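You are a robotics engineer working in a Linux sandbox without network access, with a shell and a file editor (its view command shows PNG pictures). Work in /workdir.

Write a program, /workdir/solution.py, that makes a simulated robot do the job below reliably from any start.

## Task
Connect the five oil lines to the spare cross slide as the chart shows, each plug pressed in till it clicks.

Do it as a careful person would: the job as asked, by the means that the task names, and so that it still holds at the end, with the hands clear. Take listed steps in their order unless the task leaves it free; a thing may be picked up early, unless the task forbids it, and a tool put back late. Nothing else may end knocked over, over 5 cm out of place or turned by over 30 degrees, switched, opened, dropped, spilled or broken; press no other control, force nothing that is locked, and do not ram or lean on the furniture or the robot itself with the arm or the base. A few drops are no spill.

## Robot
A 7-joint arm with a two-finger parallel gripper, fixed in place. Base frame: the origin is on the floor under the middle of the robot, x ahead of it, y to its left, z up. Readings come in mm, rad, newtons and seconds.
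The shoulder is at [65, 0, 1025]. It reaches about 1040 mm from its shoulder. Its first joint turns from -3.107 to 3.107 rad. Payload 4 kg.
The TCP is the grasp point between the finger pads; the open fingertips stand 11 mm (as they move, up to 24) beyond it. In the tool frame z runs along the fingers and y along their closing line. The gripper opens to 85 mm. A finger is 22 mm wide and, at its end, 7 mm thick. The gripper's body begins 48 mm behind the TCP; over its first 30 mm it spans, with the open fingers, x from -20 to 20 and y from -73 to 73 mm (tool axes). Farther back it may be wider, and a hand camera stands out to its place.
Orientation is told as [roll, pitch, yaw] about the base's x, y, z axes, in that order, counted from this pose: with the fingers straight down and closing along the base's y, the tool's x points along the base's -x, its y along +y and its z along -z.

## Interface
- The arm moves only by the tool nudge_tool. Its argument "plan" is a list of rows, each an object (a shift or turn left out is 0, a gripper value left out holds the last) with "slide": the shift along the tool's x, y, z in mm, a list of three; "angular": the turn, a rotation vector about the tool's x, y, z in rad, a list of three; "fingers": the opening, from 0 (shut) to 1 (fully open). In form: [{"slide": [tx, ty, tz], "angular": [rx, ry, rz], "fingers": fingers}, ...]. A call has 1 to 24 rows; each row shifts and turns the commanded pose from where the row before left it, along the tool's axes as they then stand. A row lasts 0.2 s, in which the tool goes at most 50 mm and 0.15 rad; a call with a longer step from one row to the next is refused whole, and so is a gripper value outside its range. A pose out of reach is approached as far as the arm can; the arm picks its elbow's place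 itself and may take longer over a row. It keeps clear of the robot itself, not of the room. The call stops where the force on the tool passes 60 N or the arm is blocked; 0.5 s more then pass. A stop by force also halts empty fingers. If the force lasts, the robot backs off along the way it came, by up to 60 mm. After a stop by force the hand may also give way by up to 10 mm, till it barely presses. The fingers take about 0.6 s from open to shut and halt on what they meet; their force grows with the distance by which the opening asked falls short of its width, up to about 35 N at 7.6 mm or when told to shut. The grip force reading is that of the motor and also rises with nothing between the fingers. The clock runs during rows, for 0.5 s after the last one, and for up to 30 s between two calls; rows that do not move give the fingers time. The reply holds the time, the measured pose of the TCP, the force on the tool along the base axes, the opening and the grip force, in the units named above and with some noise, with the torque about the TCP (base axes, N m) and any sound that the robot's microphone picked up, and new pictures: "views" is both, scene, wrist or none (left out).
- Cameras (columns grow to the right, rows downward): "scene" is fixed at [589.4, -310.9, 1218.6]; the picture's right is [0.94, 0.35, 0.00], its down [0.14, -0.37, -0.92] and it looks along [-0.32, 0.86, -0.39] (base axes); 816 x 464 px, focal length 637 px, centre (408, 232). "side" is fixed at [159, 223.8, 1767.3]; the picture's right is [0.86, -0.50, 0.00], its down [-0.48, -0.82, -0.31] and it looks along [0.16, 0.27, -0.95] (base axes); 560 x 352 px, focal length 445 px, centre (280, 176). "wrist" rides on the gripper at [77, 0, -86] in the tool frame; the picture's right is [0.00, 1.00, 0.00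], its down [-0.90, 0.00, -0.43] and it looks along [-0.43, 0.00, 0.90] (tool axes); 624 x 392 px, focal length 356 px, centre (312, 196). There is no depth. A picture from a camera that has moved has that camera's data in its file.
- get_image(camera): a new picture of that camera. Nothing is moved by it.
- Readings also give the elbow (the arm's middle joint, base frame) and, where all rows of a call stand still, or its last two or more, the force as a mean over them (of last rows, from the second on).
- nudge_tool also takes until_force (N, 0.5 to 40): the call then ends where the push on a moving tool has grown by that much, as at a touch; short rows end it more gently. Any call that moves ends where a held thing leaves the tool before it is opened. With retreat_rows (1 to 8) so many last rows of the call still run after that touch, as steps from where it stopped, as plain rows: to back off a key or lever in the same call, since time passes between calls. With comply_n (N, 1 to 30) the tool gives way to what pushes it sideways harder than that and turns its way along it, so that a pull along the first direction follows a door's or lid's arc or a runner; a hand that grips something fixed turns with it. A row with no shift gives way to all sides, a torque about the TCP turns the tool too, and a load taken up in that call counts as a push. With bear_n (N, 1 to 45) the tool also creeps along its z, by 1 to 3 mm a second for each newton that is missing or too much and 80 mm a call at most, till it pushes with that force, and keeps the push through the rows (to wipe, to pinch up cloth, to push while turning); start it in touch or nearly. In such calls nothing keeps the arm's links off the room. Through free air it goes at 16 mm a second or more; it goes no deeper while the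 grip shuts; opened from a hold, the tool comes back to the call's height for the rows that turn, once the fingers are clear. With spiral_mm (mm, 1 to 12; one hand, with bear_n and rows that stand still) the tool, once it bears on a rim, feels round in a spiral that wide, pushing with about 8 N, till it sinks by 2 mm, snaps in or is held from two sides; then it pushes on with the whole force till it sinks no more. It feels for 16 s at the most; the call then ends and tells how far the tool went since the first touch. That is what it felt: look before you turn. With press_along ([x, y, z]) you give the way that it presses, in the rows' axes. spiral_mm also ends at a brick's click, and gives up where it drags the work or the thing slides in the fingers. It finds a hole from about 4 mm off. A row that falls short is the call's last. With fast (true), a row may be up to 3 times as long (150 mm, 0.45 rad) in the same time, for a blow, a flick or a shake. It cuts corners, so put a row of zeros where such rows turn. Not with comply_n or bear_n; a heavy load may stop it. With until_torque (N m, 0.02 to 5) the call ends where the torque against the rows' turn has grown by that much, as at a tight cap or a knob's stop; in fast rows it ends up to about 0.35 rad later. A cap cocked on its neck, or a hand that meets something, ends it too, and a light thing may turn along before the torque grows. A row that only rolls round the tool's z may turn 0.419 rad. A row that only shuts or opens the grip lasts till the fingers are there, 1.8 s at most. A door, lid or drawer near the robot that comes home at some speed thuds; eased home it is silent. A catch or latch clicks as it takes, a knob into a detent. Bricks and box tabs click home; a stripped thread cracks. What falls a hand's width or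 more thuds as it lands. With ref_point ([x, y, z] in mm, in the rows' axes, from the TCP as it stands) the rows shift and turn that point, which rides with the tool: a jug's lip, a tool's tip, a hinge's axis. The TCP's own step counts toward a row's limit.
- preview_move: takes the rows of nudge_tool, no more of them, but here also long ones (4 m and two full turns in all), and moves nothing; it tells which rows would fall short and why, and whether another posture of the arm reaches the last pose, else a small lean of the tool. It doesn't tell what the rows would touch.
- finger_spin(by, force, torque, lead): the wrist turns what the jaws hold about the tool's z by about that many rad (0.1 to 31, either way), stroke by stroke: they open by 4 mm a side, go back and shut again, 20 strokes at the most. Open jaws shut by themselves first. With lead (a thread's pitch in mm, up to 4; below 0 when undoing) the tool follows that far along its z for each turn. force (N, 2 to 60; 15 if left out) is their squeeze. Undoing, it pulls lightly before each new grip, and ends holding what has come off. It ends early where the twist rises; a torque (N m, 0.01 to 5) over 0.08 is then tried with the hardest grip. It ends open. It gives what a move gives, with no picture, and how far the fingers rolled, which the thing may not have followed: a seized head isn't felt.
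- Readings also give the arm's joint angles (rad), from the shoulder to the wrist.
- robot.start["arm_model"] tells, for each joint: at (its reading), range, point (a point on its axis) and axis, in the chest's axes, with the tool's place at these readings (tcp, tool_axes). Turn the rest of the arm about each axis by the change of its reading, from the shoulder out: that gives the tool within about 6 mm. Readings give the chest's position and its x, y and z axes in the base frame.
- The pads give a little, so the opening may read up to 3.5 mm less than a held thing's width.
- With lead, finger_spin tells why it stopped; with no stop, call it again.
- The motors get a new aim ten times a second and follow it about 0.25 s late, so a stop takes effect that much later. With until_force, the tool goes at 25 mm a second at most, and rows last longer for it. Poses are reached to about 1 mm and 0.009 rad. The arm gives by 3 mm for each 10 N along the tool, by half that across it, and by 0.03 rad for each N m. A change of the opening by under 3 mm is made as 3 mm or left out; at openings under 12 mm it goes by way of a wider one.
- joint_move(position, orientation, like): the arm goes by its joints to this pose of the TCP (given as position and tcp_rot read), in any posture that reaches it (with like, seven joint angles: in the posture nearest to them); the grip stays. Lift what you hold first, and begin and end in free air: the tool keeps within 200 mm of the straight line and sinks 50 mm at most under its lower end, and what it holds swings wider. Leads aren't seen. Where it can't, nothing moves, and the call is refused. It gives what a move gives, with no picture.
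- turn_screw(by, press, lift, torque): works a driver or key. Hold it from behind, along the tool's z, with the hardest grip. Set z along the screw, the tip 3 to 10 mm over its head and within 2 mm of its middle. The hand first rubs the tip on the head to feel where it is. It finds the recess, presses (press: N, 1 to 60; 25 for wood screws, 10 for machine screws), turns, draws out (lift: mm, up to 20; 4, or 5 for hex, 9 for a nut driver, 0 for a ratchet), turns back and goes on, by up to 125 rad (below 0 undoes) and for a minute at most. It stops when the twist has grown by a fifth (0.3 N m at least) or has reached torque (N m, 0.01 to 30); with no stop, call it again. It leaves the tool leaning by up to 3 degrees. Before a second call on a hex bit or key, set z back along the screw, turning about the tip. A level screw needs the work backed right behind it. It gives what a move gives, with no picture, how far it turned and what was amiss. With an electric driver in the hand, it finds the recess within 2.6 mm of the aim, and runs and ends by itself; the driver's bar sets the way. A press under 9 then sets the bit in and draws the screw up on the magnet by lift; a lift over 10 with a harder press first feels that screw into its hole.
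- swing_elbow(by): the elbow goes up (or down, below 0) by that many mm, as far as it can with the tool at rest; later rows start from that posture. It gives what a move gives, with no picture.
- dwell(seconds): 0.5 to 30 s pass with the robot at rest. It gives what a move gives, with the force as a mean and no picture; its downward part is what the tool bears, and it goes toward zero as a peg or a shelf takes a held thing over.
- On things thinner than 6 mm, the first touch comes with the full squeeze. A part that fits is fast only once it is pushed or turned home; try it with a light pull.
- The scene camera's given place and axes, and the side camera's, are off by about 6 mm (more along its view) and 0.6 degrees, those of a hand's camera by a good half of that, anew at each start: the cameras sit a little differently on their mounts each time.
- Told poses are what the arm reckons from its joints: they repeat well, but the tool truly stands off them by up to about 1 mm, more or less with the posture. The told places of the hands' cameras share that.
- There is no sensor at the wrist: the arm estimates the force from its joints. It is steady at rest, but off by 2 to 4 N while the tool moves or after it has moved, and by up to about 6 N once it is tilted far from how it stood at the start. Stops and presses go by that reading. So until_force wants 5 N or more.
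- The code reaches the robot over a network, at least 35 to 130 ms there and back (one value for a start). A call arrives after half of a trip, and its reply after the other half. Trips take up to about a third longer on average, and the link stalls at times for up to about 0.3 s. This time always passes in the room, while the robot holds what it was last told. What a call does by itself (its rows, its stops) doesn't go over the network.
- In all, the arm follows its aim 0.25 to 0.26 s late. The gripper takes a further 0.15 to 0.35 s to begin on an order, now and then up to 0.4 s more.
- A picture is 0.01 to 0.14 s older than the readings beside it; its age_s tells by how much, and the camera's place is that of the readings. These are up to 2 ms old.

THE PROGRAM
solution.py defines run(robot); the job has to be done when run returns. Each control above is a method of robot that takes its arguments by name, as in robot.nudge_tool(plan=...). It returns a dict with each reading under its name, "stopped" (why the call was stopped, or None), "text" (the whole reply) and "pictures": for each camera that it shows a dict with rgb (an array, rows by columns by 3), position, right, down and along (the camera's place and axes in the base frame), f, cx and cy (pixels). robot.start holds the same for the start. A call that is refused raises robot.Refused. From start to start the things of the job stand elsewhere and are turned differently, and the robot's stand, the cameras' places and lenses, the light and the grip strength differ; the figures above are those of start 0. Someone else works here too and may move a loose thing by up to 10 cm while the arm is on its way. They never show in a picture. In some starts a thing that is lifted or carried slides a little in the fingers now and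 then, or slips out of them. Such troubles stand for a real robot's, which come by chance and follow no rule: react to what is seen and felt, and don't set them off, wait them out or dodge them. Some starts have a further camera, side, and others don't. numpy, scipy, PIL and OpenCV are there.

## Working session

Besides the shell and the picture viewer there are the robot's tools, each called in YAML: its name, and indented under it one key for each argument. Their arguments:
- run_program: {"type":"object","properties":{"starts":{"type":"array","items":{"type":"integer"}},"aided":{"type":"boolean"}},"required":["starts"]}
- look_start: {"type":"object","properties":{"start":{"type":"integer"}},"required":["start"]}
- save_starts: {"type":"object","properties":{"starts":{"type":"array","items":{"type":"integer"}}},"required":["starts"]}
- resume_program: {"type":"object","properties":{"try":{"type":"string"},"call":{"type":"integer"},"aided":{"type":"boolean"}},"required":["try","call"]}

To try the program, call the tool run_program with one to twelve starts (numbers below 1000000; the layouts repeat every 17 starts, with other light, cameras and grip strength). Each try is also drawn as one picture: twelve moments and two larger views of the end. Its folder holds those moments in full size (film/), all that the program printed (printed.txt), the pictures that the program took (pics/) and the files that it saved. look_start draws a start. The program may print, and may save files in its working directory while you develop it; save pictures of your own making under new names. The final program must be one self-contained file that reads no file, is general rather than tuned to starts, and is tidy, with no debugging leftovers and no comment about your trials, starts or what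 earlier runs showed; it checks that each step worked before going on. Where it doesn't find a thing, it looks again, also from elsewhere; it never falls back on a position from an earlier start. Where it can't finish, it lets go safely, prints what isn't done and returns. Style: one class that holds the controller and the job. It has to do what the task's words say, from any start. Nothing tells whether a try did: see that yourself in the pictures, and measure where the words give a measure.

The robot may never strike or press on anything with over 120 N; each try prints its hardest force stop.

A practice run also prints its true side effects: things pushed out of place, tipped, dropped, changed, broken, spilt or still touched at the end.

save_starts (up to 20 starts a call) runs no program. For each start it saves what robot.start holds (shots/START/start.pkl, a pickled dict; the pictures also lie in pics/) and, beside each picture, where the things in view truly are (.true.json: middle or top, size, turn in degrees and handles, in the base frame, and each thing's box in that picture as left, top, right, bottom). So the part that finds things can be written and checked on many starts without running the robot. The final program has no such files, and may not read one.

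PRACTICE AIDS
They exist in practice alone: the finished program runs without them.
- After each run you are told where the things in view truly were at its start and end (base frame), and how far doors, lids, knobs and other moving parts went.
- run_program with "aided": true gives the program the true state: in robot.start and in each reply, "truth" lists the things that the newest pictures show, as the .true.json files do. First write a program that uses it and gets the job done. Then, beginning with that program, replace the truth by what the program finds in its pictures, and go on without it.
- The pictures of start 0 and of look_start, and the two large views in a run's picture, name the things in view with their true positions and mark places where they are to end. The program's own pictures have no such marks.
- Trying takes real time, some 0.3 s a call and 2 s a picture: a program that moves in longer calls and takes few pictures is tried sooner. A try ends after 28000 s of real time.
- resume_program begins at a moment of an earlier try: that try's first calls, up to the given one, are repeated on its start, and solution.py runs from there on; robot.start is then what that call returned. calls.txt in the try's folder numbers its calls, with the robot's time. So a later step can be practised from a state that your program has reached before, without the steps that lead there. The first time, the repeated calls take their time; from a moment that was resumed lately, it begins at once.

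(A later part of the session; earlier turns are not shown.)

```bash
cd /workdir && cat parts/20_cam.py parts/30_plug.py parts/35_chart.py
```

```text
    # -------------------------------------------------------------- cameras

    def view_of(self, picture):
        """A picture with its colour cast taken out, and the geometry of its camera."""
        image = picture['rgb'].astype(np.float32) / 255
        pixels = image[::3, ::3].reshape(-1, 3)
        high, low = pixels.max(1), pixels.min(1)
        grey = pixels[(high > 0.12) & (high < 0.92) & (high - low < 0.3 * high)]
        if len(grey) > 100:
            image /= np.median(grey / grey.mean(1, keepdims=True), 0)
        axes = np.column_stack([picture[key] for key in ('right', 'down', 'along')])
        return SimpleNamespace(image=image, place=np.array(picture['position'], float), axes=axes,
                               f=picture['f'], centre=np.array([picture['cx'], picture['cy']]) - 0.5)

    @staticmethod
    def remounted(view, error):
        """The view as seen from where the hand camera really sits."""
        return SimpleNamespace(**{**vars(view), 'place': view.place + view.axes @ error[:3],
                                  'axes': view.axes @ turn(error[3:])})

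    def snapshot(self):
        picture = self.robot.get_image(camera='wrist')['pictures']['wrist']
        return self.remounted(self.view_of(picture), self.mount_error)

    def look(self, target, distance, left=0.0, outward=0.0, spin=0.0, unlike=()):
        """A view of the target from above. The line of sight leans to the left and outward by these
        slopes, or by the nearest ones that the arm can take and that are unlike the given views'."""
        azimuth = azimuth_of(target - self.shoulder)
        change = np.mgrid[-0.6:0.61:0.1, -0.6:0.81:0.1].reshape(2, -1).T
        slopes = change + (left, outward)
        along = unit(slopes @ level(azimuth + np.array([np.pi / 2, 0])) - UP)
        down = unit(np.cross(along, level(azimuth + spin - np.pi / 2)))
        rot = np.stack([np.cross(down, along), down, along], -1) @ CAMERA_AXES.T
        pos = target - distance * along - rot @ CAMERA_PLACE
        pos -= along * (np.maximum(self.origin[2] + 40 + 185 * bool(self.seated) - pos[:, 2], 0) / -along[:, 2])[:, None]
        joints = self.posture(pos, rot)
        strain = (np.maximum(joints[:, 0] - MAST_AZIMUTH, 0) * 4 + 3 * (abs(joints[:, 3] - 1.35) > 1)
                  + self.hazard(pos, rot, 85) + self.drift(pos, rot))
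        for view in unlike:
            strain += 2 * ramp(np.linalg.norm(along - view.axes[:, 2], axis=1), 0.5, 0.1)
        best = np.argmin(strain + np.linalg.norm(change, axis=1))
        if not self.glide(pos[best], rot[best], steady=True, opening=85):
            self.travel(pos[best], rot[best])
            self.set_fingers(85)
        return self.snapshot()

    def look_round(self, target):
        """Three close views of the target from different sides."""
        views = []
        for lean in ((0.45, 0), (0, 0.5), (-0.45, 0)):
            views.append(self.look(target, 300, *lean, unlike=views))
        return views

    def climb(self, score, start, spread):
        """Maximises a score over rows of parameters by a narrowing random search."""
        best, scatter = start, spread * np.eye(len(start))
        for _ in range(16):
            tries = best + self.random.normal(size=(160, len(start))) @ scatter
            steps = tries[np.argsort(-score(tries))[:20]] - best
            scatter = np.linalg.cholesky(steps.T @ steps / 20 + 0.01 * np.eye(len(start))).T
            best = best + steps.mean(0)
        return best, score(best[None])[0]

    # ---------------------------------------------------------------- plate

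    def at(self, u, v, height=0.0):
        return self.origin + self.plate_axes @ [u, v, height]

    def rim(self, port):
        return self.at(*PORTS[port], RIM)

    def match_ports(self, view):
        """Fits the pattern of the ten sockets to a view's brass spots: (score, port 3, heading)."""
        hsv = cv2.cvtColor(cv2.GaussianBlur(view.image, (0, 0), 0.8), cv2.COLOR_RGB2HSV)
        brass = (abs(hsv[..., 0] - 40) < 15) & (hsv[..., 1] > 0.35) & (hsv[..., 2] > 0.15)
        _, _, stats, centres = cv2.connectedComponentsWithStats(brass.astype(np.uint8))
        spots = on_plane(view, centres[1:], self.origin[2] + RIM - 4)
        scale = (spots - view.place) @ view.axes[:, 2] / view.f
        size = stats[1:, 2:4].max(1) * scale
        spots = spots[(size > 7) & (size < 36) & (stats[1:, 4] * scale ** 2 > 40)
                      & (np.hypot(*spots.T[:2]) < 1200)][:60]
        spots = spots[:, 0] + 1j * spots[:, 1]
        pattern = np.array([complex(*place) for place in PORTS.values()])
        best = 0.0, None, None
        for a, b in zip(*np.nonzero(np.triu(abs(pattern[:, None] - pattern) > 70))):
            factors = (spots - spots[:, None]) / (pattern[b] - pattern[a])
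            for i, j in np.argwhere(abs(abs(factors) - 1) < 0.12):
                placed = spots[i] + factors[i, j] * (pattern - pattern[a])
                score = np.clip(1 - (abs(placed[:, None] - spots).min(1) / 12) ** 2, 0, 1).sum()
                if score > best[0]:
                    best = score, placed[2], np.angle(factors[i, j])
        return best

    def place_plate(self, views):
        """Takes the plate's place from the view that shows its sockets best, if any does."""
        score, port, heading = max(map(self.match_ports, views), key=lambda match: match[0])
        if score > 5.5:
            self.origin[:2] = port.real, port.imag
            self.plate_axes = turn(UP * heading)
        return score > 5.5

    @staticmethod
    def bore_pixel(view, guess):
        """The pixel at the middle of the socket's bore near this point, or None."""
        steps = np.arange(-14, 14.01, 0.25)
        x, y = np.meshgrid(steps, steps)
        points = guess + np.stack([x, y, 0 * x], -1)
        patch = sample(view.image, project(view, points))
        brass = np.clip(patch[..., :2].mean(-1) - patch[..., 2], 0, None)
        brass = np.clip(brass / max(np.percentile(brass, 85), 0.05), 0, 1)
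        radius = np.hypot(x, y)[28:-28, 28:-28]
        ring, hole = (radius > 5) & (radius < 7), radius < 3.6
        fit = cv2.filter2D(brass, -1, ring / ring.sum() - hole / hole.sum())[28:-28, 28:-28]
        if fit.max() < 0.45:
            return None
        weight = np.clip(fit - 0.8 * fit.max(), 0, None)
        return project(view, np.average(points[28:-28, 28:-28], (0, 1), weight))

    def adjust(self, views):
        """Solves for the plate's pose and the hand camera's mounting from the sockets' bores."""
        pattern = np.array([(*place, RIM - 0.8) for place in PORTS.values()])
        seen = [(i, port, self.bore_pixel(self.remounted(view, self.mount_error), self.at(*port)))
                for i, view in enumerate(views) for port in pattern]
        seen = [entry for entry in seen if entry[2] is not None]
        if len(seen) < 5 * len(views):
            return False

        def misfit(x):
            arm_errors = x[10:].reshape(-1, 3)
            cameras = [self.remounted(view, x[4:10]) for view in views]
            pixels = [project(cameras[i], x[:3] + turn(UP * x[3]) @ port + arm_errors[i]) - pixel
                      for i, port, pixel in seen]
            return np.concatenate([np.ravel(pixels) / 0.2, x[4:7] / 3, x[7:10] / 0.007, x[10:] / 0.5])

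        start = np.r_[self.origin, azimuth_of(self.plate_axes[:, 0]), self.mount_error, np.zeros(3 * len(views))]
        fit = least_squares(misfit, start, loss='soft_l1', x_scale='jac')
        if np.median(abs(fit.fun)) > 3:
            return False
        self.origin, self.plate_axes, self.mount_error = fit.x[:3], turn(UP * fit.x[3]), fit.x[4:10]
        return True

    def find_plate(self):
        """Finds the sockets, coarsely in any view and then exactly with the hand camera."""
        found = self.place_plate(map(self.view_of, self.robot.start['pictures'].values()))
        for azimuth in np.radians([45, 0, 90, -45, 135, -90]):
            spot = self.at(0, 60) if found else np.array([0, 0, BENCH_GUESS]) + 550 * level(azimuth)
            self.mount_error = np.zeros(6)
            view = self.look(spot, 400)
            found = self.place_plate([view])
            if found and self.adjust([view]):
                views = [self.look(self.at(0, 55, RIM), 250, *lean) for lean in (
                    (0.5, 0.1, 0), (0.1, 0, 0.9), (0, 0.45, 0), (-0.1, 0, -0.9), (-0.5, 0.1, 0))]
                views = [self.remounted(view, -self.mount_error) for view in views] + [view]
                if self.adjust(views) and self.adjust(views):
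                    return
        raise RuntimeError('the plate with the sockets was not found')

    # ---------------------------------------------------------------- plugs

    def local(self, points):
        return (points - self.origin) @ self.plate_axes

    def ground(self, points, margin=0.0):
        """The height of the bench, the plate or its fittings under these points."""
        u, v, _ = np.moveaxis(self.local(points), -1, 0)
        height = np.zeros_like(u)
        for u0, u1, v0, v1, top in BLOCKS:
            inside = (u > u0 - margin) & (u < u1 + margin) & (v > v0 - margin) & (v < v1 + margin)
            height = np.maximum(height, inside * top)
        for port_u, port_v in PORTS.values():
            height = np.maximum(height, RIM * (np.hypot(u - port_u, v - port_v) < 10 + margin))
        return self.origin[2] + height

    def paint(self, view, colour, distance):
        """How surely each pixel shows this colour, for things at about this distance."""
        pixels = np.stack(np.meshgrid(*map(np.arange, view.image.shape[1::-1])), -1)
        if colour == 'white':  # told by its contrast, or by hiding a socket's brass
            pale = cv2.GaussianBlur(view.image.min(2), (0, 0), 0.7)
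            window = np.ones((int(26 * view.f / distance) | 1,) * 2, np.uint8)
            around = cv2.morphologyEx(view.image.max(2), cv2.MORPH_OPEN, window)
            nuts = self.origin[2] + RIM - 4
            on_socket = self.ground(on_plane(view, pixels, nuts), -1) > nuts
            return (np.maximum(ramp(pale / (around + 0.04), 1.2, 1.9), on_socket)
                    * ramp(pale / (view.image.max(2) + 0.01), 0.65, 0.8)
                    * ramp(pale / (cv2.dilate(pale, window, iterations=2) + 0.01), 0.38, 0.58))
        hue, saturation, value = cv2.split(
            cv2.cvtColor(cv2.GaussianBlur(view.image, (0, 0), 0.7), cv2.COLOR_RGB2HSV))
        hue = (hue + 60) % 360 - 60
        low, low_fade, high, high_fade, full = PAINTS[colour]
        paint = (ramp(hue, low - low_fade, low) * ramp(hue, high + high_fade, high)
                 * ramp(saturation, 0.35 * full, full) * ramp(value, 0.05, 0.12))
        if colour == 'blue':  # the plate is blue too, but duller
            low, high = self.origin[2] + np.array([5, BLOCKS[1][4] - 1])
            on_plate = ((self.ground(on_plane(view, pixels, low), 6) > low)
                        & (self.ground(on_plane(view, pixels, high), -2) < high))
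            chroma = saturation * value
            shades = chroma[on_plate & (abs(hue - 216) < 10) & (saturation > 0.25)]
            if len(shades) > 1500:
                paint[on_plate] *= ramp(chroma[on_plate] / np.percentile(shades, 70), 1.1, 1.45)
        return paint

    def painted(self, views, colour, near):
        """The views, each with maps of a plug's colour, bridged under crossing lines, and of brass."""
        result = []
        for view in views:
            distance = np.linalg.norm(near - view.place)
            disc = cv2.getStructuringElement(cv2.MORPH_ELLIPSE, (int(8 * view.f / distance) | 1,) * 2)
            body, value = self.paint(view, colour, distance), view.image.max(2)
            bright = ramp(value / (cv2.morphologyEx(value, cv2.MORPH_CLOSE, disc) + 0.01), 0.55, 0.75)
            body = np.maximum(body, bright * cv2.morphologyEx(body, cv2.MORPH_CLOSE, disc))
            result.append(SimpleNamespace(**vars(view), maps=np.dstack([body, self.paint(view, 'brass', distance)])))
        return result

    @staticmethod
    def in_sight(view, points):
        """Which points lie in the picture and clear of the open fingers."""
        offset = abs((project(view, points) - view.centre) / view.centre)
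        x, y, z = np.moveaxis((points - view.place) @ view.axes, -1, 0)
        return (offset.max(-1) < 0.96) & ((y < 0.13 * z) | (abs(x) < 0.3 * z))

    def plug_score(self, views, centres, stems, template=TEMPLATE):
        """How well plugs with these centres and stem directions fit the views; 1 is perfect."""
        along, across, outward, bulge = template.T[:4, :, None]
        total, seen = 0, 0
        for view in views:
            sight = unit(centres - view.place)
            side = unit(np.cross(stems, sight) + 1e-9)
            forward = np.cross(sight, side)
            slant = abs(dot(stems, sight))[:, None, None]
            points = (centres[:, None] + along * stems[:, None] + across * side[:, None]
                      + (outward + bulge * slant) * forward[:, None])
            visible = self.in_sight(view, centres)
            total += visible * np.einsum('nkc,kc->n', sample(view.maps, project(view, points)), template[:, 4:])
            seen += visible
        return total / np.maximum(seen, min(2, len(views)))

    def refine_plug(self, views, centre, stem, spread=3.0, lying=False):
        """The best fitting plug near this one; a lying one is kept flat on the bench."""
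        def pose(x):
            free = [1, 1, not lying]
            return x[:, :3] * free + lying * UP * (self.origin[2] + LYING_HEIGHT), unit(x[:, 3:] * free)

        best, score = self.climb(lambda x: self.plug_score(views, *pose(x)), np.r_[centre, 20 * stem], spread)
        centres, stems = pose(best[None])
        return SimpleNamespace(centre=centres[0], stem=stems[0], lying=lying, radius=9.25, pinch=False, slack=0,
                               score=score)

    def settle_plug(self, views, centre, stem):
        """Refines a plug's pose, and lays it exactly flat if it rests on the bench."""
        plug = self.refine_plug(views, centre, stem)
        height = plug.centre[2] - self.origin[2] - LYING_HEIGHT
        if height < 2.5 and abs(plug.stem[2]) < 0.12 - min(height, 0) / 20:
            flat = self.refine_plug(views, plug.centre, plug.stem, 1.0, lying=True)
            if flat.score > plug.score - (0.15 - height / 40 if height < 0 else 0.04):
                return flat
        return plug

    def find_plugs(self, views, colour, near, radius):
        """The loose plugs of a colour round a place, best first. One view finds lying ones only."""
        views = self.painted(views, colour, near)
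        lying = len(views) == 1
        steps = np.arange(-radius, radius, 4.0)
        heights = self.origin[2] + LYING_HEIGHT + np.arange(0, 1 if lying else 76, 5.0)
        spots = np.stack(np.meshgrid(near[0] + steps, near[1] + steps, heights), -1).reshape(-1, 3)
        evidence, seen = np.ones(len(spots)), 0
        for view in views:
            scale = view.f / np.linalg.norm(near - view.place)
            solid = cv2.GaussianBlur(view.maps[..., 0], (0, 0), 4 * scale)
            stem_near = cv2.dilate(view.maps[..., 1], np.ones((int(48 * scale),) * 2, np.uint8))
            visible = self.in_sight(view, spots)
            values = sample(solid * (0.5 + 0.5 * stem_near), project(view, spots))
            evidence = np.where(visible, np.minimum(evidence, values), evidence)
            seen += visible
        evidence *= seen >= min(2, len(views))
        spots = spots[np.argsort(-evidence)[:min(1500, (evidence > 0.35).sum())]]
        spots = spots[spots[:, 2] > self.ground(spots, -3) + 4]
        stems = np.concatenate([level(np.linspace(0, 2 * np.pi, count, False)) * np.cos(dip) - UP * np.sin(dip)
                                for dip, count in ((0, 24), (0.45, 18), (0.9, 12), (1.35, 5), (-0.45, 18))
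                                if dip == 0 or not lying])
        centres, stems = np.repeat(spots, len(stems), 0), np.tile(stems, (len(spots), 1))
        if not len(centres):
            return []
        rough = np.concatenate([self.plug_score(views, centres[i:i + 4000], stems[i:i + 4000], ROUGH)
                                for i in range(0, len(centres), 4000)])
        keep = np.argsort(-rough)[:5000]
        centres, stems = centres[keep], stems[keep]
        scores = self.plug_score(views, centres, stems)
        plugs = []
        for _ in range(8):
            if scores.max() < 0.25:
                break
            i = np.argmax(scores)
            plug = (self.refine_plug(views, centres[i], stems[i], lying=True) if lying
                    else self.settle_plug(views, centres[i], stems[i]))
            scores[(np.linalg.norm(centres - centres[i], axis=1) < 12) & (stems @ stems[i] > 0.5)] = 0
            if plug.score > 0.6:
                scores[np.linalg.norm(centres - plug.centre, axis=1) < 16] = 0
            plugs.append(plug)
        plugs.sort(key=lambda plug: -plug.score)
        return [plug for i, plug in enumerate(plugs) if plug.score > 0.2
                and all(np.linalg.norm(plug.centre - other.centre) > 16 for other in plugs[:i])]

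    # ---------------------------------------------------------------- chart

    def on_sheet(self, stands, places):
        """Base-frame points of places on the sheet, for rows of stands (u, v, 200 * heading)."""
        heading = azimuth_of(self.plate_axes[:, 0]) + stands[:, 2:] / 200
        rise = np.cos(SHEET_LEAN) * UP + np.sin(SHEET_LEAN) * level(heading + np.pi / 2)
        foot = self.origin + stands[:, None, :2] @ self.plate_axes[:, :2].T
        return foot + places[:, :1] * level(heading) + places[:, 1:] * rise

    def behind_chart(self, points):
        """How far these points lie behind the line of the sheet's foot; very little if off to its sides."""
        u, v, _ = np.moveaxis(self.local(points) - (*self.chart_stand[:2], 0), -1, 0)
        heading = self.chart_stand[2] / 200
        return np.where(abs(u) < SHEET_WIDTH / 2 + 35, v * np.cos(heading) - u * np.sin(heading), -np.inf)

    def find_sheet(self, view):
        """The stand at which the sheet's outline best fits a bright area, and how well."""
        pale = view.image.min(2)
        pale = cv2.GaussianBlur(cv2.morphologyEx(pale, cv2.MORPH_CLOSE, np.ones((9, 9), np.uint8)), (0, 0), 1)
        across, up = np.linspace(-0.45, 0.45, 8) * SHEET_WIDTH, np.linspace(0.05, 0.95, 6) * SHEET_HEIGHT
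        outline = np.array([(x, y, 0, n) for x in across for y, n in ((0, 1), (SHEET_HEIGHT, -1))]
                           + [(-n * SHEET_WIDTH / 2, y, n, 0) for y in up for n in (-1, 1)])

        def contrast(stands, gap):
            inside, outside = (
                sample(pale, project(view, self.on_sheet(stands, outline[:, :2] + step * outline[:, 2:])))
                for step in (gap, -gap))
            return ((outside > 0) * np.clip((inside - outside) / (inside + 0.05), -0.2, 0.5)).mean(1) * 2

        stands = np.mgrid[-300:300:14.0, 130:480:14.0, -130:131:13.0].reshape(3, -1).T
        stand = stands[np.argmax(contrast(stands, 14))]
        return self.climb(lambda x: contrast(x, 2) + contrast(x, 5), stand, 6.0)

    def read_diagram(self, view, stand):
        """Each colour's two ports, as the diagram's strokes join them; None if they are unclear."""
        pairs = [a + b for a in '12345' for b in 'ABCDE']
        strokes = np.array([np.linspace(DIAGRAM[a], DIAGRAM[b], 20)[3:-3] for a, b in pairs])
        pixels = project(view, self.on_sheet(stand[None], strokes.reshape(-1, 2))).reshape(25, -1, 2)
        lines = {}
        for colour in ('red', 'blue', 'yellow', 'green'):
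            paint = cv2.dilate(self.paint(view, colour, 500), np.ones((3, 3), np.uint8))
            cover = sample(paint, pixels).mean(1)
            if cover.max() < 0.45 or np.sort(cover)[-2] > 0.8 * cover.max():
                return None
            lines[colour] = pairs[np.argmax(cover)]
        lines['white'] = ''.join(port for port in PORTS if port not in ''.join(lines.values()))
        return lines if len(lines['white']) == 2 else None

    def read_chart(self):
        """Finds the chart behind the slide and reads which line joins which ports."""
        for u, v, outward in ((0, 240, 0.3), (0, 280, 0.5), (-150, 260, 0.4), (150, 260, 0.4)):
            view = self.look(self.at(u, v, 60), 580, outward=outward)
            stand, contrast = self.find_sheet(view)
            self.lines = self.read_diagram(view, stand) if contrast > 0.7 else None
            if self.lines:
                self.chart_stand = stand
                return
        raise RuntimeError('the chart could not be read')
```

```bash
cd /workdir && cat parts/40_plan.py
```

```text
    # ------------------------------------------------------------ obstacles

    def fixed_points(self):
        """Points along the edges of the blocks, the sockets and the seated plugs."""
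        points = []
        for u0, u1, v0, v1, top in BLOCKS:
            corners = np.array([(u0, v0, top), (u1, v0, top), (u1, v1, top), (u0, v1, top), (u0, v0, top)])
            points += [np.linspace(a, b, int(abs(b - a).max() / 5) + 2) for a, b in zip(corners, corners[1:])]
        ring = level(np.arange(8) * np.pi / 4)
        for port, place in PORTS.items():
            rings = [(10, 0)] + [(9.3, 9), (9.3, 18), (9.3, 28), (3, 36)] * (port in self.seated)
            points += [(*place, RIM + height) + radius * ring for radius, height in rings]
        return self.origin + np.concatenate(points) @ self.plate_axes.T

    def arch_points(self):
        """Points along the arches in which the finished lines stand, and up from other seated plugs."""
        t = np.linspace(0, 1, 30)[:, None]
        points = [np.zeros((0, 3))]
        for ports in (self.lines or {}).values():
            ends = [self.rim(port) + (BODY + BOOT) * UP for port in ports if port in self.seated]
            if len(ends) == 2:
                points.append(ends[0] + (ends[1] - ends[0]) * t * t * (3 - 2 * t) + 460 * t * (1 - t) * UP)
            elif ends:
                points.append(ends[0] + 50 * t[::4] * UP)
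        return np.concatenate(points)

    def loose_points(self, views, near):
        """For each colour, points in the loose things round a place: along each line of sight to that
        colour, the middle of the lowest stretch that shows it in the other views too."""
        heights = self.origin[2] + np.arange(0, 150, 1.5)
        clouds = {}
        for colour in COLOURS:
            masks = [(self.paint(view, colour, np.linalg.norm(near - view.place)) > 0.45).astype(np.uint8)
                     for view in views]
            cloud = [np.zeros((0, 3))]
            for view, mask in zip(views, masks):
                rays = on_plane(view, 2 * np.argwhere(mask[::2, ::2])[:, None, ::-1], heights[:, None])
                rays = rays[np.linalg.norm((rays[:, 20] - near)[:, :2], axis=1) < 170]
                agreed = np.all([sample(other_mask, project(other, rays)) for other, other_mask in zip(views, masks)], 0)
                lowest = agreed & (np.diff(agreed.astype(int), prepend=0).clip(0).cumsum(1) == 1)
                found = lowest.any(1)
                cloud.append((rays * lowest[..., None]).sum(1)[found] / lowest.sum(1)[found, None])
            cloud = np.concatenate(cloud)
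            if colour == 'white':
                cloud = cloud[self.behind_chart(cloud) < -12]
            clouds[colour] = cloud[cloud[:, 2] - self.origin[2] > 1.1 * (self.ground(cloud, -3) - self.origin[2]) - 5]
        return clouds

    def hazard(self, pos, rot, opening, loose=()):
        """For each tool pose, the risk of meeting something: 0 if clear, 1 if brushing, 10 if blocked."""
        boxes = hand_boxes(opening)
        corners = np.array([corner for low, high in boxes[1:] for corner in product(*zip(low, high))])
        corners = pos[:, None] + np.concatenate([corners, corners * [1, -1, 1]]) @ np.swapaxes(rot, 1, 2)
        room = np.minimum((corners[..., 2] - self.ground(corners)).min(1),
                          box_distances(boxes[1:], pos, rot, self.fixed_points()).min(1))
        risk = 10 * (room < 0.5) + np.exp(-np.maximum(room, 0) / 1.5)
        if self.chart_stand is not None:
            foot, right, top = self.on_sheet(self.chart_stand[None], np.array([[0, 0], [1, 0], [0, 1]]))[0]
            across, behind = right - foot, np.cross(right - foot, foot - top)
            outside = np.max([abs((corners - foot) @ across) - SHEET_WIDTH / 2, -(corners - foot) @ behind,
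                              corners[..., 2] - foot[2] - SHEET_HEIGHT * np.cos(SHEET_LEAN)], 0)
            risk += 10 * (outside.min(1) < 4) + 3 * ramp(outside.min(1), 15, 4)
        near = box_distances(boxes, pos, rot, self.arch_points())
        risk += 2 * ramp(near[:, :3].min(1), 12, 0) + 2 * ramp(near[:, 3:].min(1), 10, -25)
        risk += 4 * ramp(near[:, CAMERA_BOX], 20, 0)  # the camera's bracket would hook under an arch
        if len(loose):
            near = box_distances(boxes, pos, rot, loose, ignored=3)
            risk += (2.5 * np.exp(-np.maximum(near[:, :3].min(1), -1) / 1.5)
                     + 1.5 * ramp(near[:, 3:].min(1), 3, -15))
        return risk

    # ------------------------------------------------------------- planning

    @staticmethod
    def beside(scene, part):
        """The scene's loose points but those of this part, a plug or a piece of line, and next to it."""
        kept = []
        for colour, points in scene.loose.items():
            along = np.clip((points - part.centre) @ part.stem, -BOOT - 20, TIP)
            gaps = points - part.centre - along[:, None] * part.stem
            if colour == scene.colour:  # seen from above, a thing's own points scatter most in height
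                own = np.where(abs(along) < BODY + 6, part.radius + 7.5, 10)
                kept.append(points[np.linalg.norm(gaps * (1, 1, 0.7), axis=1) > own])
            else:
                kept.append(points[np.linalg.norm(gaps, axis=1) > part.radius - 2.5])
        return np.concatenate(kept)

    def pick_options(self, scene, part):
        """The best way to take a plug, or to pinch a piece of line, for each tilt and flip of the hand."""
        loose = self.beside(scene, part)
        heading, dip = azimuth_of(part.stem), -np.arcsin(part.stem[2])
        if part.lying:
            rolls = [0] + [-0.35, 0.35] * (part.pinch and part.radius > 5)
        else:
            rolls = [0, -0.5, 0.5] + [-1, 1, -1.6, 1.6, -2.3, 2.3, 3.1] * int(abs(dip) > 0.8)
        if part.pinch:
            tilts, skews = (45, 65, 85, 125), (0, -0.5, 0.5, -0.9, 0.9)
            depths = [(min(part.radius - 0.5, 5.0) if part.lying else 5.0, 0)]
            openings = [(2 * part.radius + play, 0) for play in (15, 8, 25)]
        else:
            tilts, skews = (35, 45, 55, 65, 75, 85), (0,)
            depths, openings = ((6.3, 0), (4.0, 1.8)), ((33, 0), (25, 0), (29, -3.2), (29, 3.2))
        options = []
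        for tilt, flip in product(np.radians(tilts), (1, -1)):
            ways = []
            for roll, skew, (depth, weak), (opening, aside) in product(rolls, skews, depths, openings):
                grasp = make_grasp(tilt, flip, depth - 14 * abs(roll) * part.lying)
                pos, rot = tool_poses(grasp, part.centre, [heading + skew, dip, roll])
                approach = pos + aside * rot[:, 1] - np.array([[0], [40], [100]]) * rot[:, 2]
                rots = np.array([rot] * 3)
                risk = ((self.hazard(approach, rots, opening, loose) + self.strain(approach, rots)).max() + weak
                        + 1.5 * np.exp((abs(aside) + part.radius + 7 * abs(skew) - opening / 2) / 2)
                        + (0.3 + 3 * part.lying) * abs(roll) + abs(skew))
                ways.append(SimpleNamespace(**vars(grasp), pos=approach[0], rot=rot, opening=opening, risk=risk))
                if risk < 0.45 + part.pinch:
                    break
            options.append(min(ways, key=lambda way: way.risk))
            options[-1].risk += self.random.uniform(0, min(0.5 * self.tried.total(), 2))
        options = [option for option in options if option.risk < 10]
        for option in options:
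            option.risk += (0.3 + self.tried['missed']) * max(option.risk - 2.5, 0)
        return [(part, option) for option in options]

    def piece_at(self, place, way, slack=0):
        """A piece of line to pinch. The slack is the length from there to the middle of its loose plug."""
        floor = self.ground(place)
        lying = place[2] < floor + 7
        if lying:
            place, way = np.r_[place[:2], floor + 3], level(azimuth_of(way))
        return SimpleNamespace(centre=place, stem=way, lying=lying, radius=2.5, pinch=True, slack=slack)

    def line_from(self, anchor, points):
        """The trace of a line from its seated plug on."""
        return list(follow(points, self.rim(anchor) + (BODY + BOOT) * UP, UP, LINE_LENGTH - 20))

    def pieces_near_plugs(self, scene, anchor):
        """Pieces of the scene's line by which a loose plug can be moved, even one that is hidden,
        and the plugs themselves as things that may be pinched askew."""
        points = scene.loose[scene.colour]
        pieces = [self.piece_at(place, -way, BOOT + distance) for plug in scene.plugs
                  for distance, place, way in follow(points, plug.centre - BOOT * plug.stem, -plug.stem, 125)]
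        if anchor and (len(pieces) < 6 or self.tried['stuck']):
            pieces += [self.piece_at(place, way, LINE_LENGTH + BOOT - distance)
                       for distance, place, way in self.line_from(anchor, points)
                       if distance > 130 - 15 * min(self.tried['stuck'], 3)]
        return pieces[1::2] + [SimpleNamespace(**{**vars(plug), 'pinch': True}) for plug in scene.plugs]

    def entry_options(self, grasp, port):
        """For each heading from which the hand could press the plug into the port: (risk, heading)."""
        headings = azimuth_of(self.plate_axes[:, 0]) + np.radians(np.arange(0, 360, 15))
        risks = []
        for out, height in ((0, 0), (0, 20), (35, 25), (70, 30)):
            centres = self.rim(port) + (BODY + height) * UP + out * level(headings)
            poses = tool_poses(grasp, centres, np.c_[headings, np.tile([np.pi / 2, 0], (len(headings), 1))])
            mast = ramp(self.posture(*poses)[:, 0], MAST_AZIMUTH - 0.3, MAST_AZIMUTH)
            risks.append(self.hazard(*poses, 24) + self.strain(*poses) + 3 * mast + self.drift(*poses))
        return [(risk, heading) for risk, heading in zip(np.max(risks, 0), headings) if risk < 10]

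    def clearance(self, points):
        """How high over the bench a dangling plug has to be at each of these points."""
        arches = np.r_[self.arch_points(), [self.origin]]
        near = np.linalg.norm(points[..., None, :2] - arches[:, :2], axis=-1) < 28
        chart = np.clip(1.7 * (self.behind_chart(points) + 35), 0, SHEET_HEIGHT)
        return np.maximum(np.maximum(self.ground(points, 20), (near * arches[:, 2]).max(-1)) - self.origin[2], chart)

    def awkwardness(self, spots, headings, scatter=0.25):
        """From 0 to 1, how hard it would be to pick up plugs that lie at these spots, roughly so headed."""
        poses = [tool_poses(make_grasp(0.8, 1, 4.0), spots, np.outer(headings + skew, [1, 0, 0]))
                 for skew in (-scatter, scatter)]
        return np.mean([ramp(self.hazard(*pose, 30) + self.strain(*pose), 1, 6) for pose in poses], 0)

    def landing_options(self, port, colour):
        """For each direction from the port in which the line's other plug could rest: (risk, direction)."""
        directions = azimuth_of(self.plate_axes[:, 0]) + np.radians(np.arange(0, 360, 15))
        tracks = self.at(*PORTS[port], LYING_HEIGHT) + level(directions)[:, None] * np.arange(30, LANDING + 1, 10)[:, None]
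        heights = self.clearance(tracks)
        risks = (3 * (heights[:, :9] > RIM + 10).any(1) + 6 * (heights[:, 11:] > 0).mean(1)
                 + 6 * ramp(self.local(tracks)[:, -1, 1], -15, -100))
        risks += 1.2 * (self.awkwardness(tracks[:, 14], directions) + self.awkwardness(tracks[:, 19], directions))
        empty = np.array([self.rim(other)[:2] for other in PORTS if other not in self.seated | {port}] + [(0, 0)])
        risks += ramp(np.linalg.norm(tracks[:, :, None, :2] - empty, axis=-1).min((1, 2)), 45, 20)
        for other, points in self.clutter.items():
            if other != colour and len(points):
                gaps = np.linalg.norm(tracks[:, 12:24, None, :2] - points[:, :2], axis=-1)
                risks += 2 * ramp(gaps.min(2), 50, 10).mean(1)
        return 0.5 * risks + 0.25 * (np.roll(risks, 1) + np.roll(risks, -1)), directions

    def hanging_routes(self, choice, start, end):
        """Routes that lift a line clear, set its other plug down beside the plate and draw it in.
        Each comes with a flaw: unless the boot points along the trail on the way down, the line loops
        round the far side of the port and drags its plug up to the plate."""
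        plug, rim, away = choice.part, self.rim(choice.port), level(choice.direction)
        sides = 175 * np.sign(self.local(np.array([plug.centre, rim + LANDING * away]))[:, 0])
        lanes = [[]] + [[self.at(u, v) for u in sides] for v in (-45, 150) if sides[0] != sides[1]]
        askew = wrap(choice.direction + np.pi - choice.heading)
        for lane, early, straighten, lean in product(lanes, (0, 0.5, 1), (0.8, 0.4, 0), (0.8, 0.4)):
            track = np.array([plug.centre - 90 * plug.stem, *lane, rim + LANDING * away])
            track[:, 2] = self.origin[2] + self.clearance(np.linspace(track[:-1], track[1:], 25)[2:]).max()
            route = [(plug.centre + 35 * UP, start)]
            for spot, share in zip(track, np.linspace(early, 1, len(track))):
                attitude = self.outward(spot, start[2] + share * (end[2] + straighten * askew - start[2]), lean)
                overhang = 60 * rotation_of(attitude) @ choice.grasp.stem
                route.append((spot + overhang + HANGING * UP, attitude))
            overhang -= (overhang @ away) * away + overhang * UP
            for distance, height, share, spun in ((LANDING - 20, 140, 0.15, 0), (120, 75, 0.6, 0.35),
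                                                  (30, 50, 0.9, 0.9), (0, HOVER, 1, 1)):
                route.append((rim + distance * away + height * UP + (1 - share ** 2) * overhang,
                              attitude + (share, share, spun) * (end - attitude)))
            yield 3 * ramp((1 - straighten) * abs(askew), 0.5, 1.8), route

    def lead_out(self, choice, start, lifted):
        """The beginning of a route. After a snag it leads out along the knob, off which a line then slips."""
        hooked = self.tried['snagged'] and self.local(lifted)[0] > 100
        return [(lifted, start)] + [(self.at(215, 100, 35), start)] * bool(hooked)

    def leashed_routes(self, choice, start, end):
        """Routes to a port for a plug whose line is held at its other end. They come in from the side,
        so as not to push an overhanging line down, or from above once a line has been clamped.
        After a snag they go so high that the line lifts off what it lies round."""
        plug, anchor, goal = choice.part, self.rim(choice.anchor), self.rim(choice.port) + HOVER * UP
        lead = self.lead_out(choice, start, plug.centre + 30 * UP + 15 * level(azimuth_of(anchor - plug.centre)))
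        entries = [goal] + [goal + 60 * level(choice.heading + skew) for skew in (0, -0.8, 0.8)]
        for height, entry, share, bias in product((70, 120, 175, 225), entries, (0.15, 0.5, 0.85), (0, 0.6)):
            middle = (lead[-1][0] + anchor) / 2 * (1, 1, 0) + (self.origin[2] + RIM + height) * UP
            over = entry * (1, 1, 0) + (self.origin[2] + RIM + min(height, 175)) * UP
            attitude = start + share * (end - start)
            attitude += bias * (self.outward(middle, attitude[2]) - attitude)
            flaw = (4 * (self.tried['snagged'] % 3 > 0) * ramp(height, 225, 120)
                    + 1.5 * ((entry is goal) != self.tried['clamped'] % 2))
            yield flaw, [*lead, (middle, attitude), (over, end + (height > 150) * 0.5 * (attitude - end)),
                         (entry + 2 * UP, end), (goal, end)]

    def aside_routes(self, choice, start, end):
        """Routes that lift a plug, or let it dangle from a pinched piece of line, and lay it down elsewhere."""
        part, spot = choice.part, choice.spot
        lead = self.lead_out(choice, start, part.centre + 25 * UP)
        back = 0.5 * part.slack * level(choice.direction)
        goal = spot - back + 0.5 * part.slack * UP
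        goal[2] = max(goal[2], self.ground(goal, 25) + 3 * LYING_HEIGHT * bool(part.slack))
        for inward, share, bias in product((0.2, 0.45, 0.7), (0.2, 0.5, 0.8), (0, 0.6)):
            middle = (lead[-1][0] + spot) / 2
            if choice.anchor:
                middle += inward * (self.rim(choice.anchor) - middle)
            middle[2] = self.origin[2] + part.slack + 30 + self.clearance(
                np.linspace([part.centre + part.slack * part.stem, middle], [middle, spot], 12)).max(initial=0) * 0.7
            attitude = start + share * (end - start)
            attitude += bias * (self.outward(middle, attitude[2]) - attitude)
            yield 0, [*lead, (middle, attitude), (spot + (part.slack + 25) * UP, end), (goal, end)]

    @staticmethod
    def sideways_routes(choice, start, end):
        """The route that draws a pinched piece of line a little to one side."""
        yield 0, [(choice.part.centre + 6 * UP, start), (choice.spot + 10 * UP, end), (choice.spot, end)]

    @staticmethod
    def path_along(route):
        """Plug centres and tool rotations, in at most 23 steps, along a route of (centre, attitude)."""
        nodes = np.reshape(route, (-1, 6))
        lengths = (np.linalg.norm(np.diff(nodes, axis=0).reshape(-1, 2, 3), axis=2) / (50, 0.3)).max(1)
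        counts = 1 + (lengths * min(1, (24 - len(nodes)) / lengths.sum())).astype(int)
        path = np.concatenate([np.linspace(a, b, n + 1)[1:] for a, b, n in zip(nodes, nodes[1:], counts)])
        return path[:, :3], rotation_of(path[:, 3:])

    def ways_in(self, picks, scene, port, anchor):
        """Combinations of plug, grasp, the hand's heading at the port and the way that the line trails.
        A line keeps the U in which it lay: with that bend turned toward the trail, it curls up.
        It first falls the way that its boot pointed, which should not be behind the plate."""
        entries = {}
        risks, directions = (self.landing_options(port, scene.colour) if anchor is None else
                             (np.zeros(1), azimuth_of(self.rim(anchor) - self.rim(port))[None]))
        for plug, grasp in picks:
            key = grasp.tilt, grasp.flip
            entries[key] = entries.get(key) or self.entry_options(grasp, port)
            habit = 0.4 * abs(grasp.tilt - 0.85) + 0.2 * (grasp.flip < 0)
            bend = np.sign(sum(np.cross(plug.stem, other.centre - plug.centre)[2] for other in scene.plugs))
            for risk, heading in entries[key]:
                askew = wrap(directions + np.pi - heading)
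                curl = (bend * askew if bend else abs(askew)) * (anchor is None)
                behind = ramp(self.local(self.rim(port) - 70 * level(heading))[1], 165, 190) * (anchor is None)
                trailing = (risks + 1.5 * ramp(abs(askew), 1.1, 2.6) + 1.3 * behind
                            + 2.5 * ramp(curl, 0.2, 0.7) * ramp(curl, 3.1, 2.2))
                yield SimpleNamespace(
                    part=plug, grasp=grasp, port=port, anchor=anchor, heading=heading,
                    final=tool_poses(grasp, 0, [heading, np.pi / 2, 0])[1], direction=directions[np.argmin(trailing)],
                    routes=self.leashed_routes if anchor else self.hanging_routes,
                    cost=grasp.risk + risk + trailing.min() + habit)

    def staleness(self, spots):
        """A cost for each of these spots that is near one that was tried before."""
        gaps = np.linalg.norm((spots[:, None] - np.reshape(self.spots, (-1, 3)))[..., :2], axis=-1)
        return 1.5 * ramp(gaps, 60, 30).sum(1)

    def ways_aside(self, picks, scene, anchor):
        """Combinations of plug or piece of line, grasp and a better place on the bench for the plug."""
        others = np.concatenate([points[points[:, 2] < self.origin[2] + 25]
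                                 for clouds in (scene.loose, self.clutter)
                                 for colour, points in clouds.items() if colour != scene.colour] + [[(0, 0, 0)] * 8])
        others = cKDTree(others[:, :2])
        if anchor:
            landing = np.tile(self.landing_options(anchor, scene.colour), 2)
        for part, grasp in picks:
            if anchor:
                risks, directions = landing
                radii = np.minimum(np.repeat([190, 145], len(risks) // 2), 305 - 1.2 * part.slack)
                spots = self.at(*PORTS[anchor], LYING_HEIGHT + 1) + radii[:, None] * level(directions)
                risks = risks + ramp(self.ground(spots, 40), self.origin[2], self.origin[2] + 1)
            else:
                side = np.sign(self.local(part.centre)[0])
                spots = np.array([self.at(side * u, v, LYING_HEIGHT + 1) for u in (250, 330, 410) for v in (20, 100)])
                directions = azimuth_of(spots - part.centre)
                risks = ramp(np.linalg.norm(spots - part.centre, axis=1), 130, 70)
            moved = np.linalg.norm(spots - part.centre - part.slack * part.stem, axis=1)
            risks = (risks + 3 * (self.ground(spots, 10) > self.origin[2]) + self.staleness(spots)
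                     + 3 * ramp(others.query(spots[:, :2], [8])[0][:, 0], 70, 30))
            for i, skew in product(np.argsort(risks + 2 * ramp(moved, 60, 25))[:6], (0, -0.7, 0.7)):
                heading = directions[[i]] + skew
                pos, rot = tool_poses(grasp, spots[[i]] + 0.5 * part.slack * UP, np.outer(heading, [1, 0, 0]))
                change = moved[i] + 60 * abs(wrap(heading[0] - azimuth_of(part.stem)))
                yield SimpleNamespace(
                    part=part, grasp=grasp, port=None, anchor=anchor, spot=spots[i], final=rot[0],
                    direction=heading[0], routes=self.aside_routes,
                    cost=(grasp.risk + risks[i] + self.hazard(pos, rot, 30)[0] + self.strain(pos, rot)[0]
                          + 3 * self.awkwardness(spots[[i]], heading, 0.5)[0] + 4 * ramp(change, 60, 25)
                          + 0.7 * abs(skew) + DETOUR + part.pinch + part.slack / 100))

    def ways_off_socket(self, scene, port, crossing, way):
        """Combinations of piece of line, grasp and a shift that takes the line off a socket."""
        points = scene.loose[scene.colour]
        empty = np.array([self.rim(other) for other in PORTS if other not in self.seated])
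        normal = level(azimuth_of(way) + np.pi / 2)
        traced = [(0, crossing, way)] + [step for sense in (-1, 1)
                                         for step in list(follow(points, crossing, sense * way, 60))[1::2]]
        for distance, place, direction in traced:
            for (part, grasp), side in product(self.pick_options(scene, self.piece_at(place, direction)), (-1, 1)):
                shift = side * (30 + 0.3 * distance + 8 * min(self.tried['cleared'], 3)) * normal
                spot = part.centre + shift
                spot[2] = max(spot[2] - 8, self.ground(spot, 16) + 8)
                stretch = sum(np.linalg.norm(spot - self.rim(end)) - np.linalg.norm(place - self.rim(end))
                              for end in self.lines[scene.colour] if end in self.seated)
                pos = (spot - grasp.rot @ grasp.centre)[None]
                yield SimpleNamespace(
                    part=part, grasp=grasp, port=None, anchor=None, spot=spot, final=grasp.rot,
                    routes=self.sideways_routes,
                    cost=(grasp.risk + self.hazard(pos, grasp.rot[None], 13)[0] + distance / 40 + ramp(stretch, 10, 60)
                          + 2 * ramp(np.linalg.norm(crossing + shift - empty, axis=1).min(), 25, 12)
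                          - 0.1 * side * (crossing - self.rim(port)) @ normal + self.staleness(spot[None])[0]))

    def overstretch(self, choice, centres, stems):
        """For each step of a path, the vector by which it goes farther than a line held at its anchor allows."""
        if not choice.anchor:
            return np.zeros_like(centres)
        slack = choice.part.slack
        stiff = 25 if slack else 55
        spans = centres - stiff * stems - self.rim(choice.anchor) - 70 * UP
        lengths = np.linalg.norm(spans, axis=1, keepdims=True)
        free = LINE_LENGTH - 55 - stiff - slack + 2 * BOOT * bool(slack)
        return unit(spans) * np.maximum(lengths - max(lengths[0, 0], free), 0)

    def drafts(self, choice):
        """The arm's possible paths for a choice, with costs that leave out the obstacles on the way."""
        grasp = choice.grasp
        start, final = attitude_of(grasp.rot), attitude_of(choice.final)
        spin = wrap(final[2] - start[2])
        for spin in [spin] + [spin - 2 * np.pi * np.sign(spin)] * int(abs(spin) > 2):
            for flaw, route in choice.routes(choice, start, np.array([*final[:2], start[2] + spin])):
                centres, rot = self.path_along([(choice.part.centre, start), *route])
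                stems = rot @ grasp.stem
                excess = self.overstretch(choice, centres, stems)
                centres -= excess * bool(choice.part.slack)
                pos = centres - rot @ grasp.centre
                joints, margin = self.best_posture(np.r_[[grasp.pos], pos], np.r_[[grasp.rot], rot])
                cost = (choice.cost + 3 * ramp(margin, 0.3, -0.2) + 0.15 * abs(spin) + self.strain(pos, rot).max()
                        + self.drift(pos, rot).max() + np.linalg.norm(np.diff(centres, axis=0), axis=1).sum() / 600
                        + flaw + 10 * ramp(np.linalg.norm(excess, axis=1).max(), 0, 50))
                if margin > -0.3:
                    yield SimpleNamespace(**{**vars(choice), 'cost': cost}, spin=spin, pos=pos, rot=rot,
                                          tips=centres + TIP * stems, joints=joints)

    def strand_gap(self, tips):
        """How near a plug's stem comes, on its way, to the other lines that were seen round the port."""
        track = np.linspace(tips[:-1], tips[1:], 8).reshape(-1, 3) + 5 * UP
        if len(self.strands) < 4:
            return np.inf
        return cKDTree(self.strands).query(track, [4])[0].min()

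    def safest(self, choices):
        """The best plan for each grasp and sense of turning."""
        choices = sorted(choices, key=lambda choice: choice.cost)[:60]
        drafts = [draft for choice in choices for draft in self.drafts(choice)]
        best, daring = {}, 12 + self.tried['aside'] + self.tried['missed'] + 5 * self.tried['stuck']
        for plan in sorted(drafts, key=lambda draft: draft.cost)[:400]:
            kind = id(plan.grasp), plan.spin > 0
            limit = best[kind].cost if kind in best else daring + DETOUR * (plan.port is None)
            if plan.cost < limit:
                tips = plan.tips[1:-1]
                arches = np.linalg.norm(tips[:, None] - self.arch_points(), axis=2).min(initial=99)
                plan.cost += 0.7 * self.hazard(plan.pos[1:-1], plan.rot[1:-1], 19).max()
                plan.cost += 1.8 * self.flip_risk(plan.joints, plan.pos, plan.rot)
                if not plan.part.pinch:
                    plan.cost += ramp(arches, 25, 5) + 5 * (tips[:, 2] < self.ground(tips, 12) + 6).any()
                    plan.cost += 3 * ramp(self.strand_gap(plan.tips), 16, 6)
                if plan.cost < limit:
                    best[kind] = plan
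        return sorted(best.values(), key=lambda plan: plan.cost)

    def plans(self, scene, port, anchor):
        """Ways to take one of the scene's plugs to the port, or else to a better place, safest first.
        The anchor is the port that holds the line's other end, or None."""
        picks = [pick for plug in scene.plugs for pick in self.pick_options(scene, plug)]
        plans = self.safest(self.ways_in(picks, scene, port, anchor))
        if plans and (plans[0].cost < DETOUR + 2 if anchor else plans[0].grasp.risk < 3):
            return plans
        pinches = [pick for piece in self.pieces_near_plugs(scene, anchor) for pick in self.pick_options(scene, piece)]
        asides = [plan for ways in (picks, pinches) for plan in self.safest(self.ways_aside(ways, scene, anchor))]
        onward = plans[0].cost - plans[0].grasp.risk if plans else DETOUR
        for plan in asides:
            plan.cost += (0.4 * onward if anchor else onward - DETOUR) + 1.2 * self.tried['aside']
        return sorted(plans + asides, key=lambda plan: plan.cost)
```

```bash
cd /workdir && cat parts/90_dbg.py parts/95_run.txt e10.py; cat sum.py; cat t61.py; cat t86.py; df -h /workdir | tail -1
```

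```text
import pickle, time, traceback
class Spy:
    def __init__(s, robot): s.r = robot; s.start = robot.start; s.Refused = robot.Refused; s.log = []; s.n = 0; s.npic=0
    def __getattr__(s, name):
        def call(**kw):
            try: r = getattr(s.r, name)(**kw)
            except s.Refused as e: print('   ! REFUSED', s.n, name, str(e)[:60]); raise
            s.n += name != 'preview_move'; s.last = r
            if name not in ('preview_move', 'get_image'): s.log.append((s.n, name, len(kw.get('plan', ())), r['joint angles'], r['position'], r['tcp_rot'], (r.get('stopped') or '')[:90], [f.name for f in traceback.extract_stack()[-7:-1]]))
            if name == 'get_image': s.npic += 1; s.pic = r
            if name != 'preview_move' and name != 'get_image':
                short = [k for k in r if k.startswith('out of')]
                if (r.get('stopped') and 'it sank' not in r['stopped']) or short or r.get('heard') not in (None, 'snap'): print('   !', s.n, name, r.get('heard') or '', (r.get('stopped') or '')[:70], 'SHORT' if short else '', r['position'], r['contact_force'], np.round(r['joint angles'], 1) if short or 'blocked' in str(r.get('stopped')) else '')
            return r
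        return call
class Dbg(OilLineJob):
    count = 0
    def truth(s, colour): return [s.local(np.array(t['centre'])).round() for t in (s.robot.pic.get('truth') or []) if t['name'] == colour + ' plug']
    def state(s): return {k: getattr(s, k) for k in ('origin', 'plate_axes', 'mount_error', 'chart_stand', 'lines', 'seated', 'expected', 'clutter', 'strands', 'tried', 'spots', 'shoulder', 'limits')}
    def pack(s, v): return {**vars(v), 'image': (np.clip(v.image, 0, 1.27) * 200).astype(np.uint8)}
    def connect_plug(s, colour, port, anchor):
        s.now = colour, port; print(f'# {s.robot.n} t={s.reply["clock"]:.0f} {colour}->{port}'); pickle.dump(s.state(), open(f'state_{s.robot.n}.pkl', 'wb'))
        super().connect_plug(colour, port, anchor)
    def inspect(s, colour, near, anchor):
        sc = super().inspect(colour, near, anchor)
        pickle.dump(dict(state=s.state(), views=[s.pack(v) for v in sc.views], colour=colour, near=near, anchor=anchor, truth=s.robot.pic.get('truth')), open(f'scene_{s.robot.n}.pkl', 'wb'))
        print(f'  {s.robot.n} saw', *[f'{s.local(p.centre).round()} h{np.degrees(wrap(azimuth_of(p.stem) + np.pi / 4)):.0f} d{np.degrees(-np.arcsin(p.stem[2])):.0f} s{p.score:.2f}' for p in sc.plugs], 'true', *s.truth(colour))
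        return sc
    def pick(s, scene, plans):
        t = time.process_time(); p = super().pick(scene, plans); q = p or (plans[0] if plans else None); d = lambda a: round(np.degrees(wrap(a + np.pi / 4)))
        if q: print(f'  {s.robot.n} pick {"ok" if p else "FAILED"} #{[i for i, x in enumerate(plans) if x is q][0]} cost {q.cost:.1f} risk {q.grasp.risk:.1f} {"" if q.port else "ASIDE "}{f"PINCH {q.part.slack:.0f} {s.local(q.part.centre).round()}>{s.local(q.spot).round()} " if q.part.pinch else ""}tilt {np.degrees(q.grasp.tilt):.0f}/{q.grasp.flip} head {d(getattr(q, "heading", -np.pi / 4))} trail {d(getattr(q, "direction", -np.pi / 4))} spin {np.degrees(q.spin):.0f} top {q.pos[:, 2].max() - s.origin[2]:.0f} open {s.reply["opening"]}')
        else: print('  NO PLAN')
        return p
    def probe(s, tag, *more):
        T = [t['centre'] for t in s.robot.get_image(camera='scene').get('truth') or [] if t['name'] == s.now[0] + ' plug' and np.linalg.norm(t['centre'] - s.rim(s.now[1])) < 30] if s.robot.start.get('truth') else []
        print(f' {tag}', *more, *(['click'] if s.clicked and tag == 'press' else []), *[f'z{t[2] - 801:.0f}' for t in T], end='\n' if tag == 'left' else ';')
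    def line_on_socket(s, port, own, certain):
        keep = []; lr = s.look_round; s.look_round = lambda t: keep.append(lr(t)) or keep[0]; n = s.robot.n; st = pickle.dumps(s.state())
        r = super().line_on_socket(port, own, certain); del s.look_round
        if keep: open(f'state_{n}.pkl', 'wb').write(st); pickle.dump(dict(state=s.state(), views=[s.pack(v) for v in keep[0]], colour=own, port=port, truth=s.robot.pic.get('truth')), open(f'sock_{s.robot.n}.pkl', 'wb'))
        if r: print(f'# {n} CLEAR {port} of {r[0].colour}')
        return r
    def empty_ports(s):
        keep = []; lr = s.look_round; s.look_round = lambda t: keep.append(lr(t)) or keep[-1]; r = super().empty_ports(); del s.look_round
        pickle.dump(dict(state=s.state(), views=[s.pack(v) for v in keep[0]], truth=s.robot.pic.get('truth')), open('final.pkl', 'wb'))
        print('EMPTY', r, 'TRUE', *[f'{p}:{next((int(t[2] - 60) for t in s.truth(c) if np.hypot(*(t[:2] - PORTS[p])) < 5), None)}' for c, ps in s.lines.items() for p in ps])
        return r
    def feel_into_bore(s, hover, rot):
        s.snapshot(); T = [t for t in s.robot.pic.get('truth') or [] if t['name'] == s.now[0] + ' plug' and np.linalg.norm(t['centre'] - s.rim(s.now[1]) - 40 * UP) < 25]
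        if T: print(f'   tilt {T[0].get("tilt")}', end='')
        r = super().feel_into_bore(hover, rot)
        if r is None: print(' NOT IN')
        return r
def debug(robot):
    np.set_printoptions(suppress=True, precision=1, linewidth=170); return Dbg(Spy(robot))


def run(robot):
    job = OilLineJob(robot)
    try:
        job.work()
    except (RuntimeError, ValueError, robot.Refused) as error:
        print('Stopped:', error)
    job.finish()
def run(robot):
    J=debug(robot)
    try: J.work()
    except Exception as e: print("ERR",e,traceback.format_exc()[-500:] if not isinstance(e,RuntimeError) else "")
    J.finish(); pickle.dump(J.robot.log,open('joints.pkl','wb'))
    print('SEATED',''.join(sorted(J.seated)),J.reply['clock'],J.robot.npic); print(' '*3000)
"""compact log: only attempts that were not plain"""
import re,glob,sys
for d in sorted(glob.glob(f'runs/{int(sys.argv[1]):03d}_start{sys.argv[2] if len(sys.argv)>2 else "*"}')):
    t=open(d+'/printed.txt').read(); t=re.sub(r' +',' ',t); t=re.sub(r'(\d)\.(?=[ \]])',r'\1',t).replace('[ ','[').replace(' ]',']')
    t=re.sub(r' ! \d+ swing_elbow SHORT.*\n','',t); t=re.sub(r' ! REFUSED \d+ joint_move.*\n',' RF',t); t=t.replace('nudge_tool ','').replace('stopped in row','row')
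    t=re.sub(r'; the commanded pose.*|the force on the tool changed.*?aske?|\] \[-?\d+\.\d, .*?\]','',t); t=t.replace('the arm was blocked','BLOCKED').replace('the held thing left the tool','DROP')
    t=re.sub(r' line near socket.*\n','',t); t=re.sub(r' again.*\n','',t)
    print('==',d[5:]); plain=[]
    for b in re.split(r'(?=# \d+ )|(?=EMPTY)',t):
        m=re.match(r'# \d+ t=\d+ \w+->(\w)',b)
        if m and not re.search(r'!|ASIDE|FAILED|NO PLAN|NOT IN|BESIDE|DRAWN|z[1-9]\n|EMPTY',b) and 'left' in b:
            sh=re.search(r"shoulder (\S+(?: again \S+)?)",b); k=re.search(r'taps((?: -?\d+\.\d)*)',b); plain.append(m[1]+f"({len(k[1].split())}{' sh'+sh[1] if sh else ''}{' RF'*('RF' in b)})"); continue
        if plain: print('  ok',*plain); plain=[]
        b=re.sub(r'true.*','',b); b=re.sub(r' (top|spin) -?\d+| t=\d+| eased \S+( z-?\d+)?;','',b)
        if b.strip(): print(' ',' |'.join(l for l in b.split('\n') if l.strip())[:420])
from dv import *
from t22 import show
ims=[]
for a in sys.argv[1:]:
    run,st,call=a.split(':')[:3]; d=pickle.load(open(f'{rundir(int(run),int(st))}/sock_{call}.pkl','rb')); J=job(); vars(J).update(d['state']); port=d['port']
    views=[SimpleNamespace(**{**v,'image':v['image'].astype(np.float32)/200}) for v in d['views']]; J.look_round=lambda t:views
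    f=J.line_on_socket(port,d['colour'],a.count(':')>2); print(a,port,f and (f[0].colour,J.local(f[1]).round(),(f[2]@J.plate_axes).round(1)))
    if f:
        pl=J.safest(J.ways_off_socket(f[0],port,*f[1:])); show(J,pl)
        ims+=[overlay(v,[],J.rim(port),70,1.5,pts=[f[1]]+[s[1] for k in (1,-1) for s in follow(f[0].loose[f[0].colour],f[1],k*f[2],60)]) for v in views]
if ims: grid(ims,6)
from dv import *
ims=[]
for a in sys.argv[1:]:
    run,st,f,port=a.split(':')
    d=pickle.load(open(f'{rundir(int(run),int(st))}/{f}.pkl','rb')); J=job(); vars(J).update(d['state'])
    for v in d['views']:
        v=SimpleNamespace(**{**v,'image':v['image'].astype(np.float32)/200})
        ims.append(overlay(v,[],J.rim(port)+10*UP,r=70,k=2.2,pts=[J.rim(port)]))
grid(ims,3 if len(ims)<10 else 6)
/dev/vda        252G   16G   66G  20% /
```

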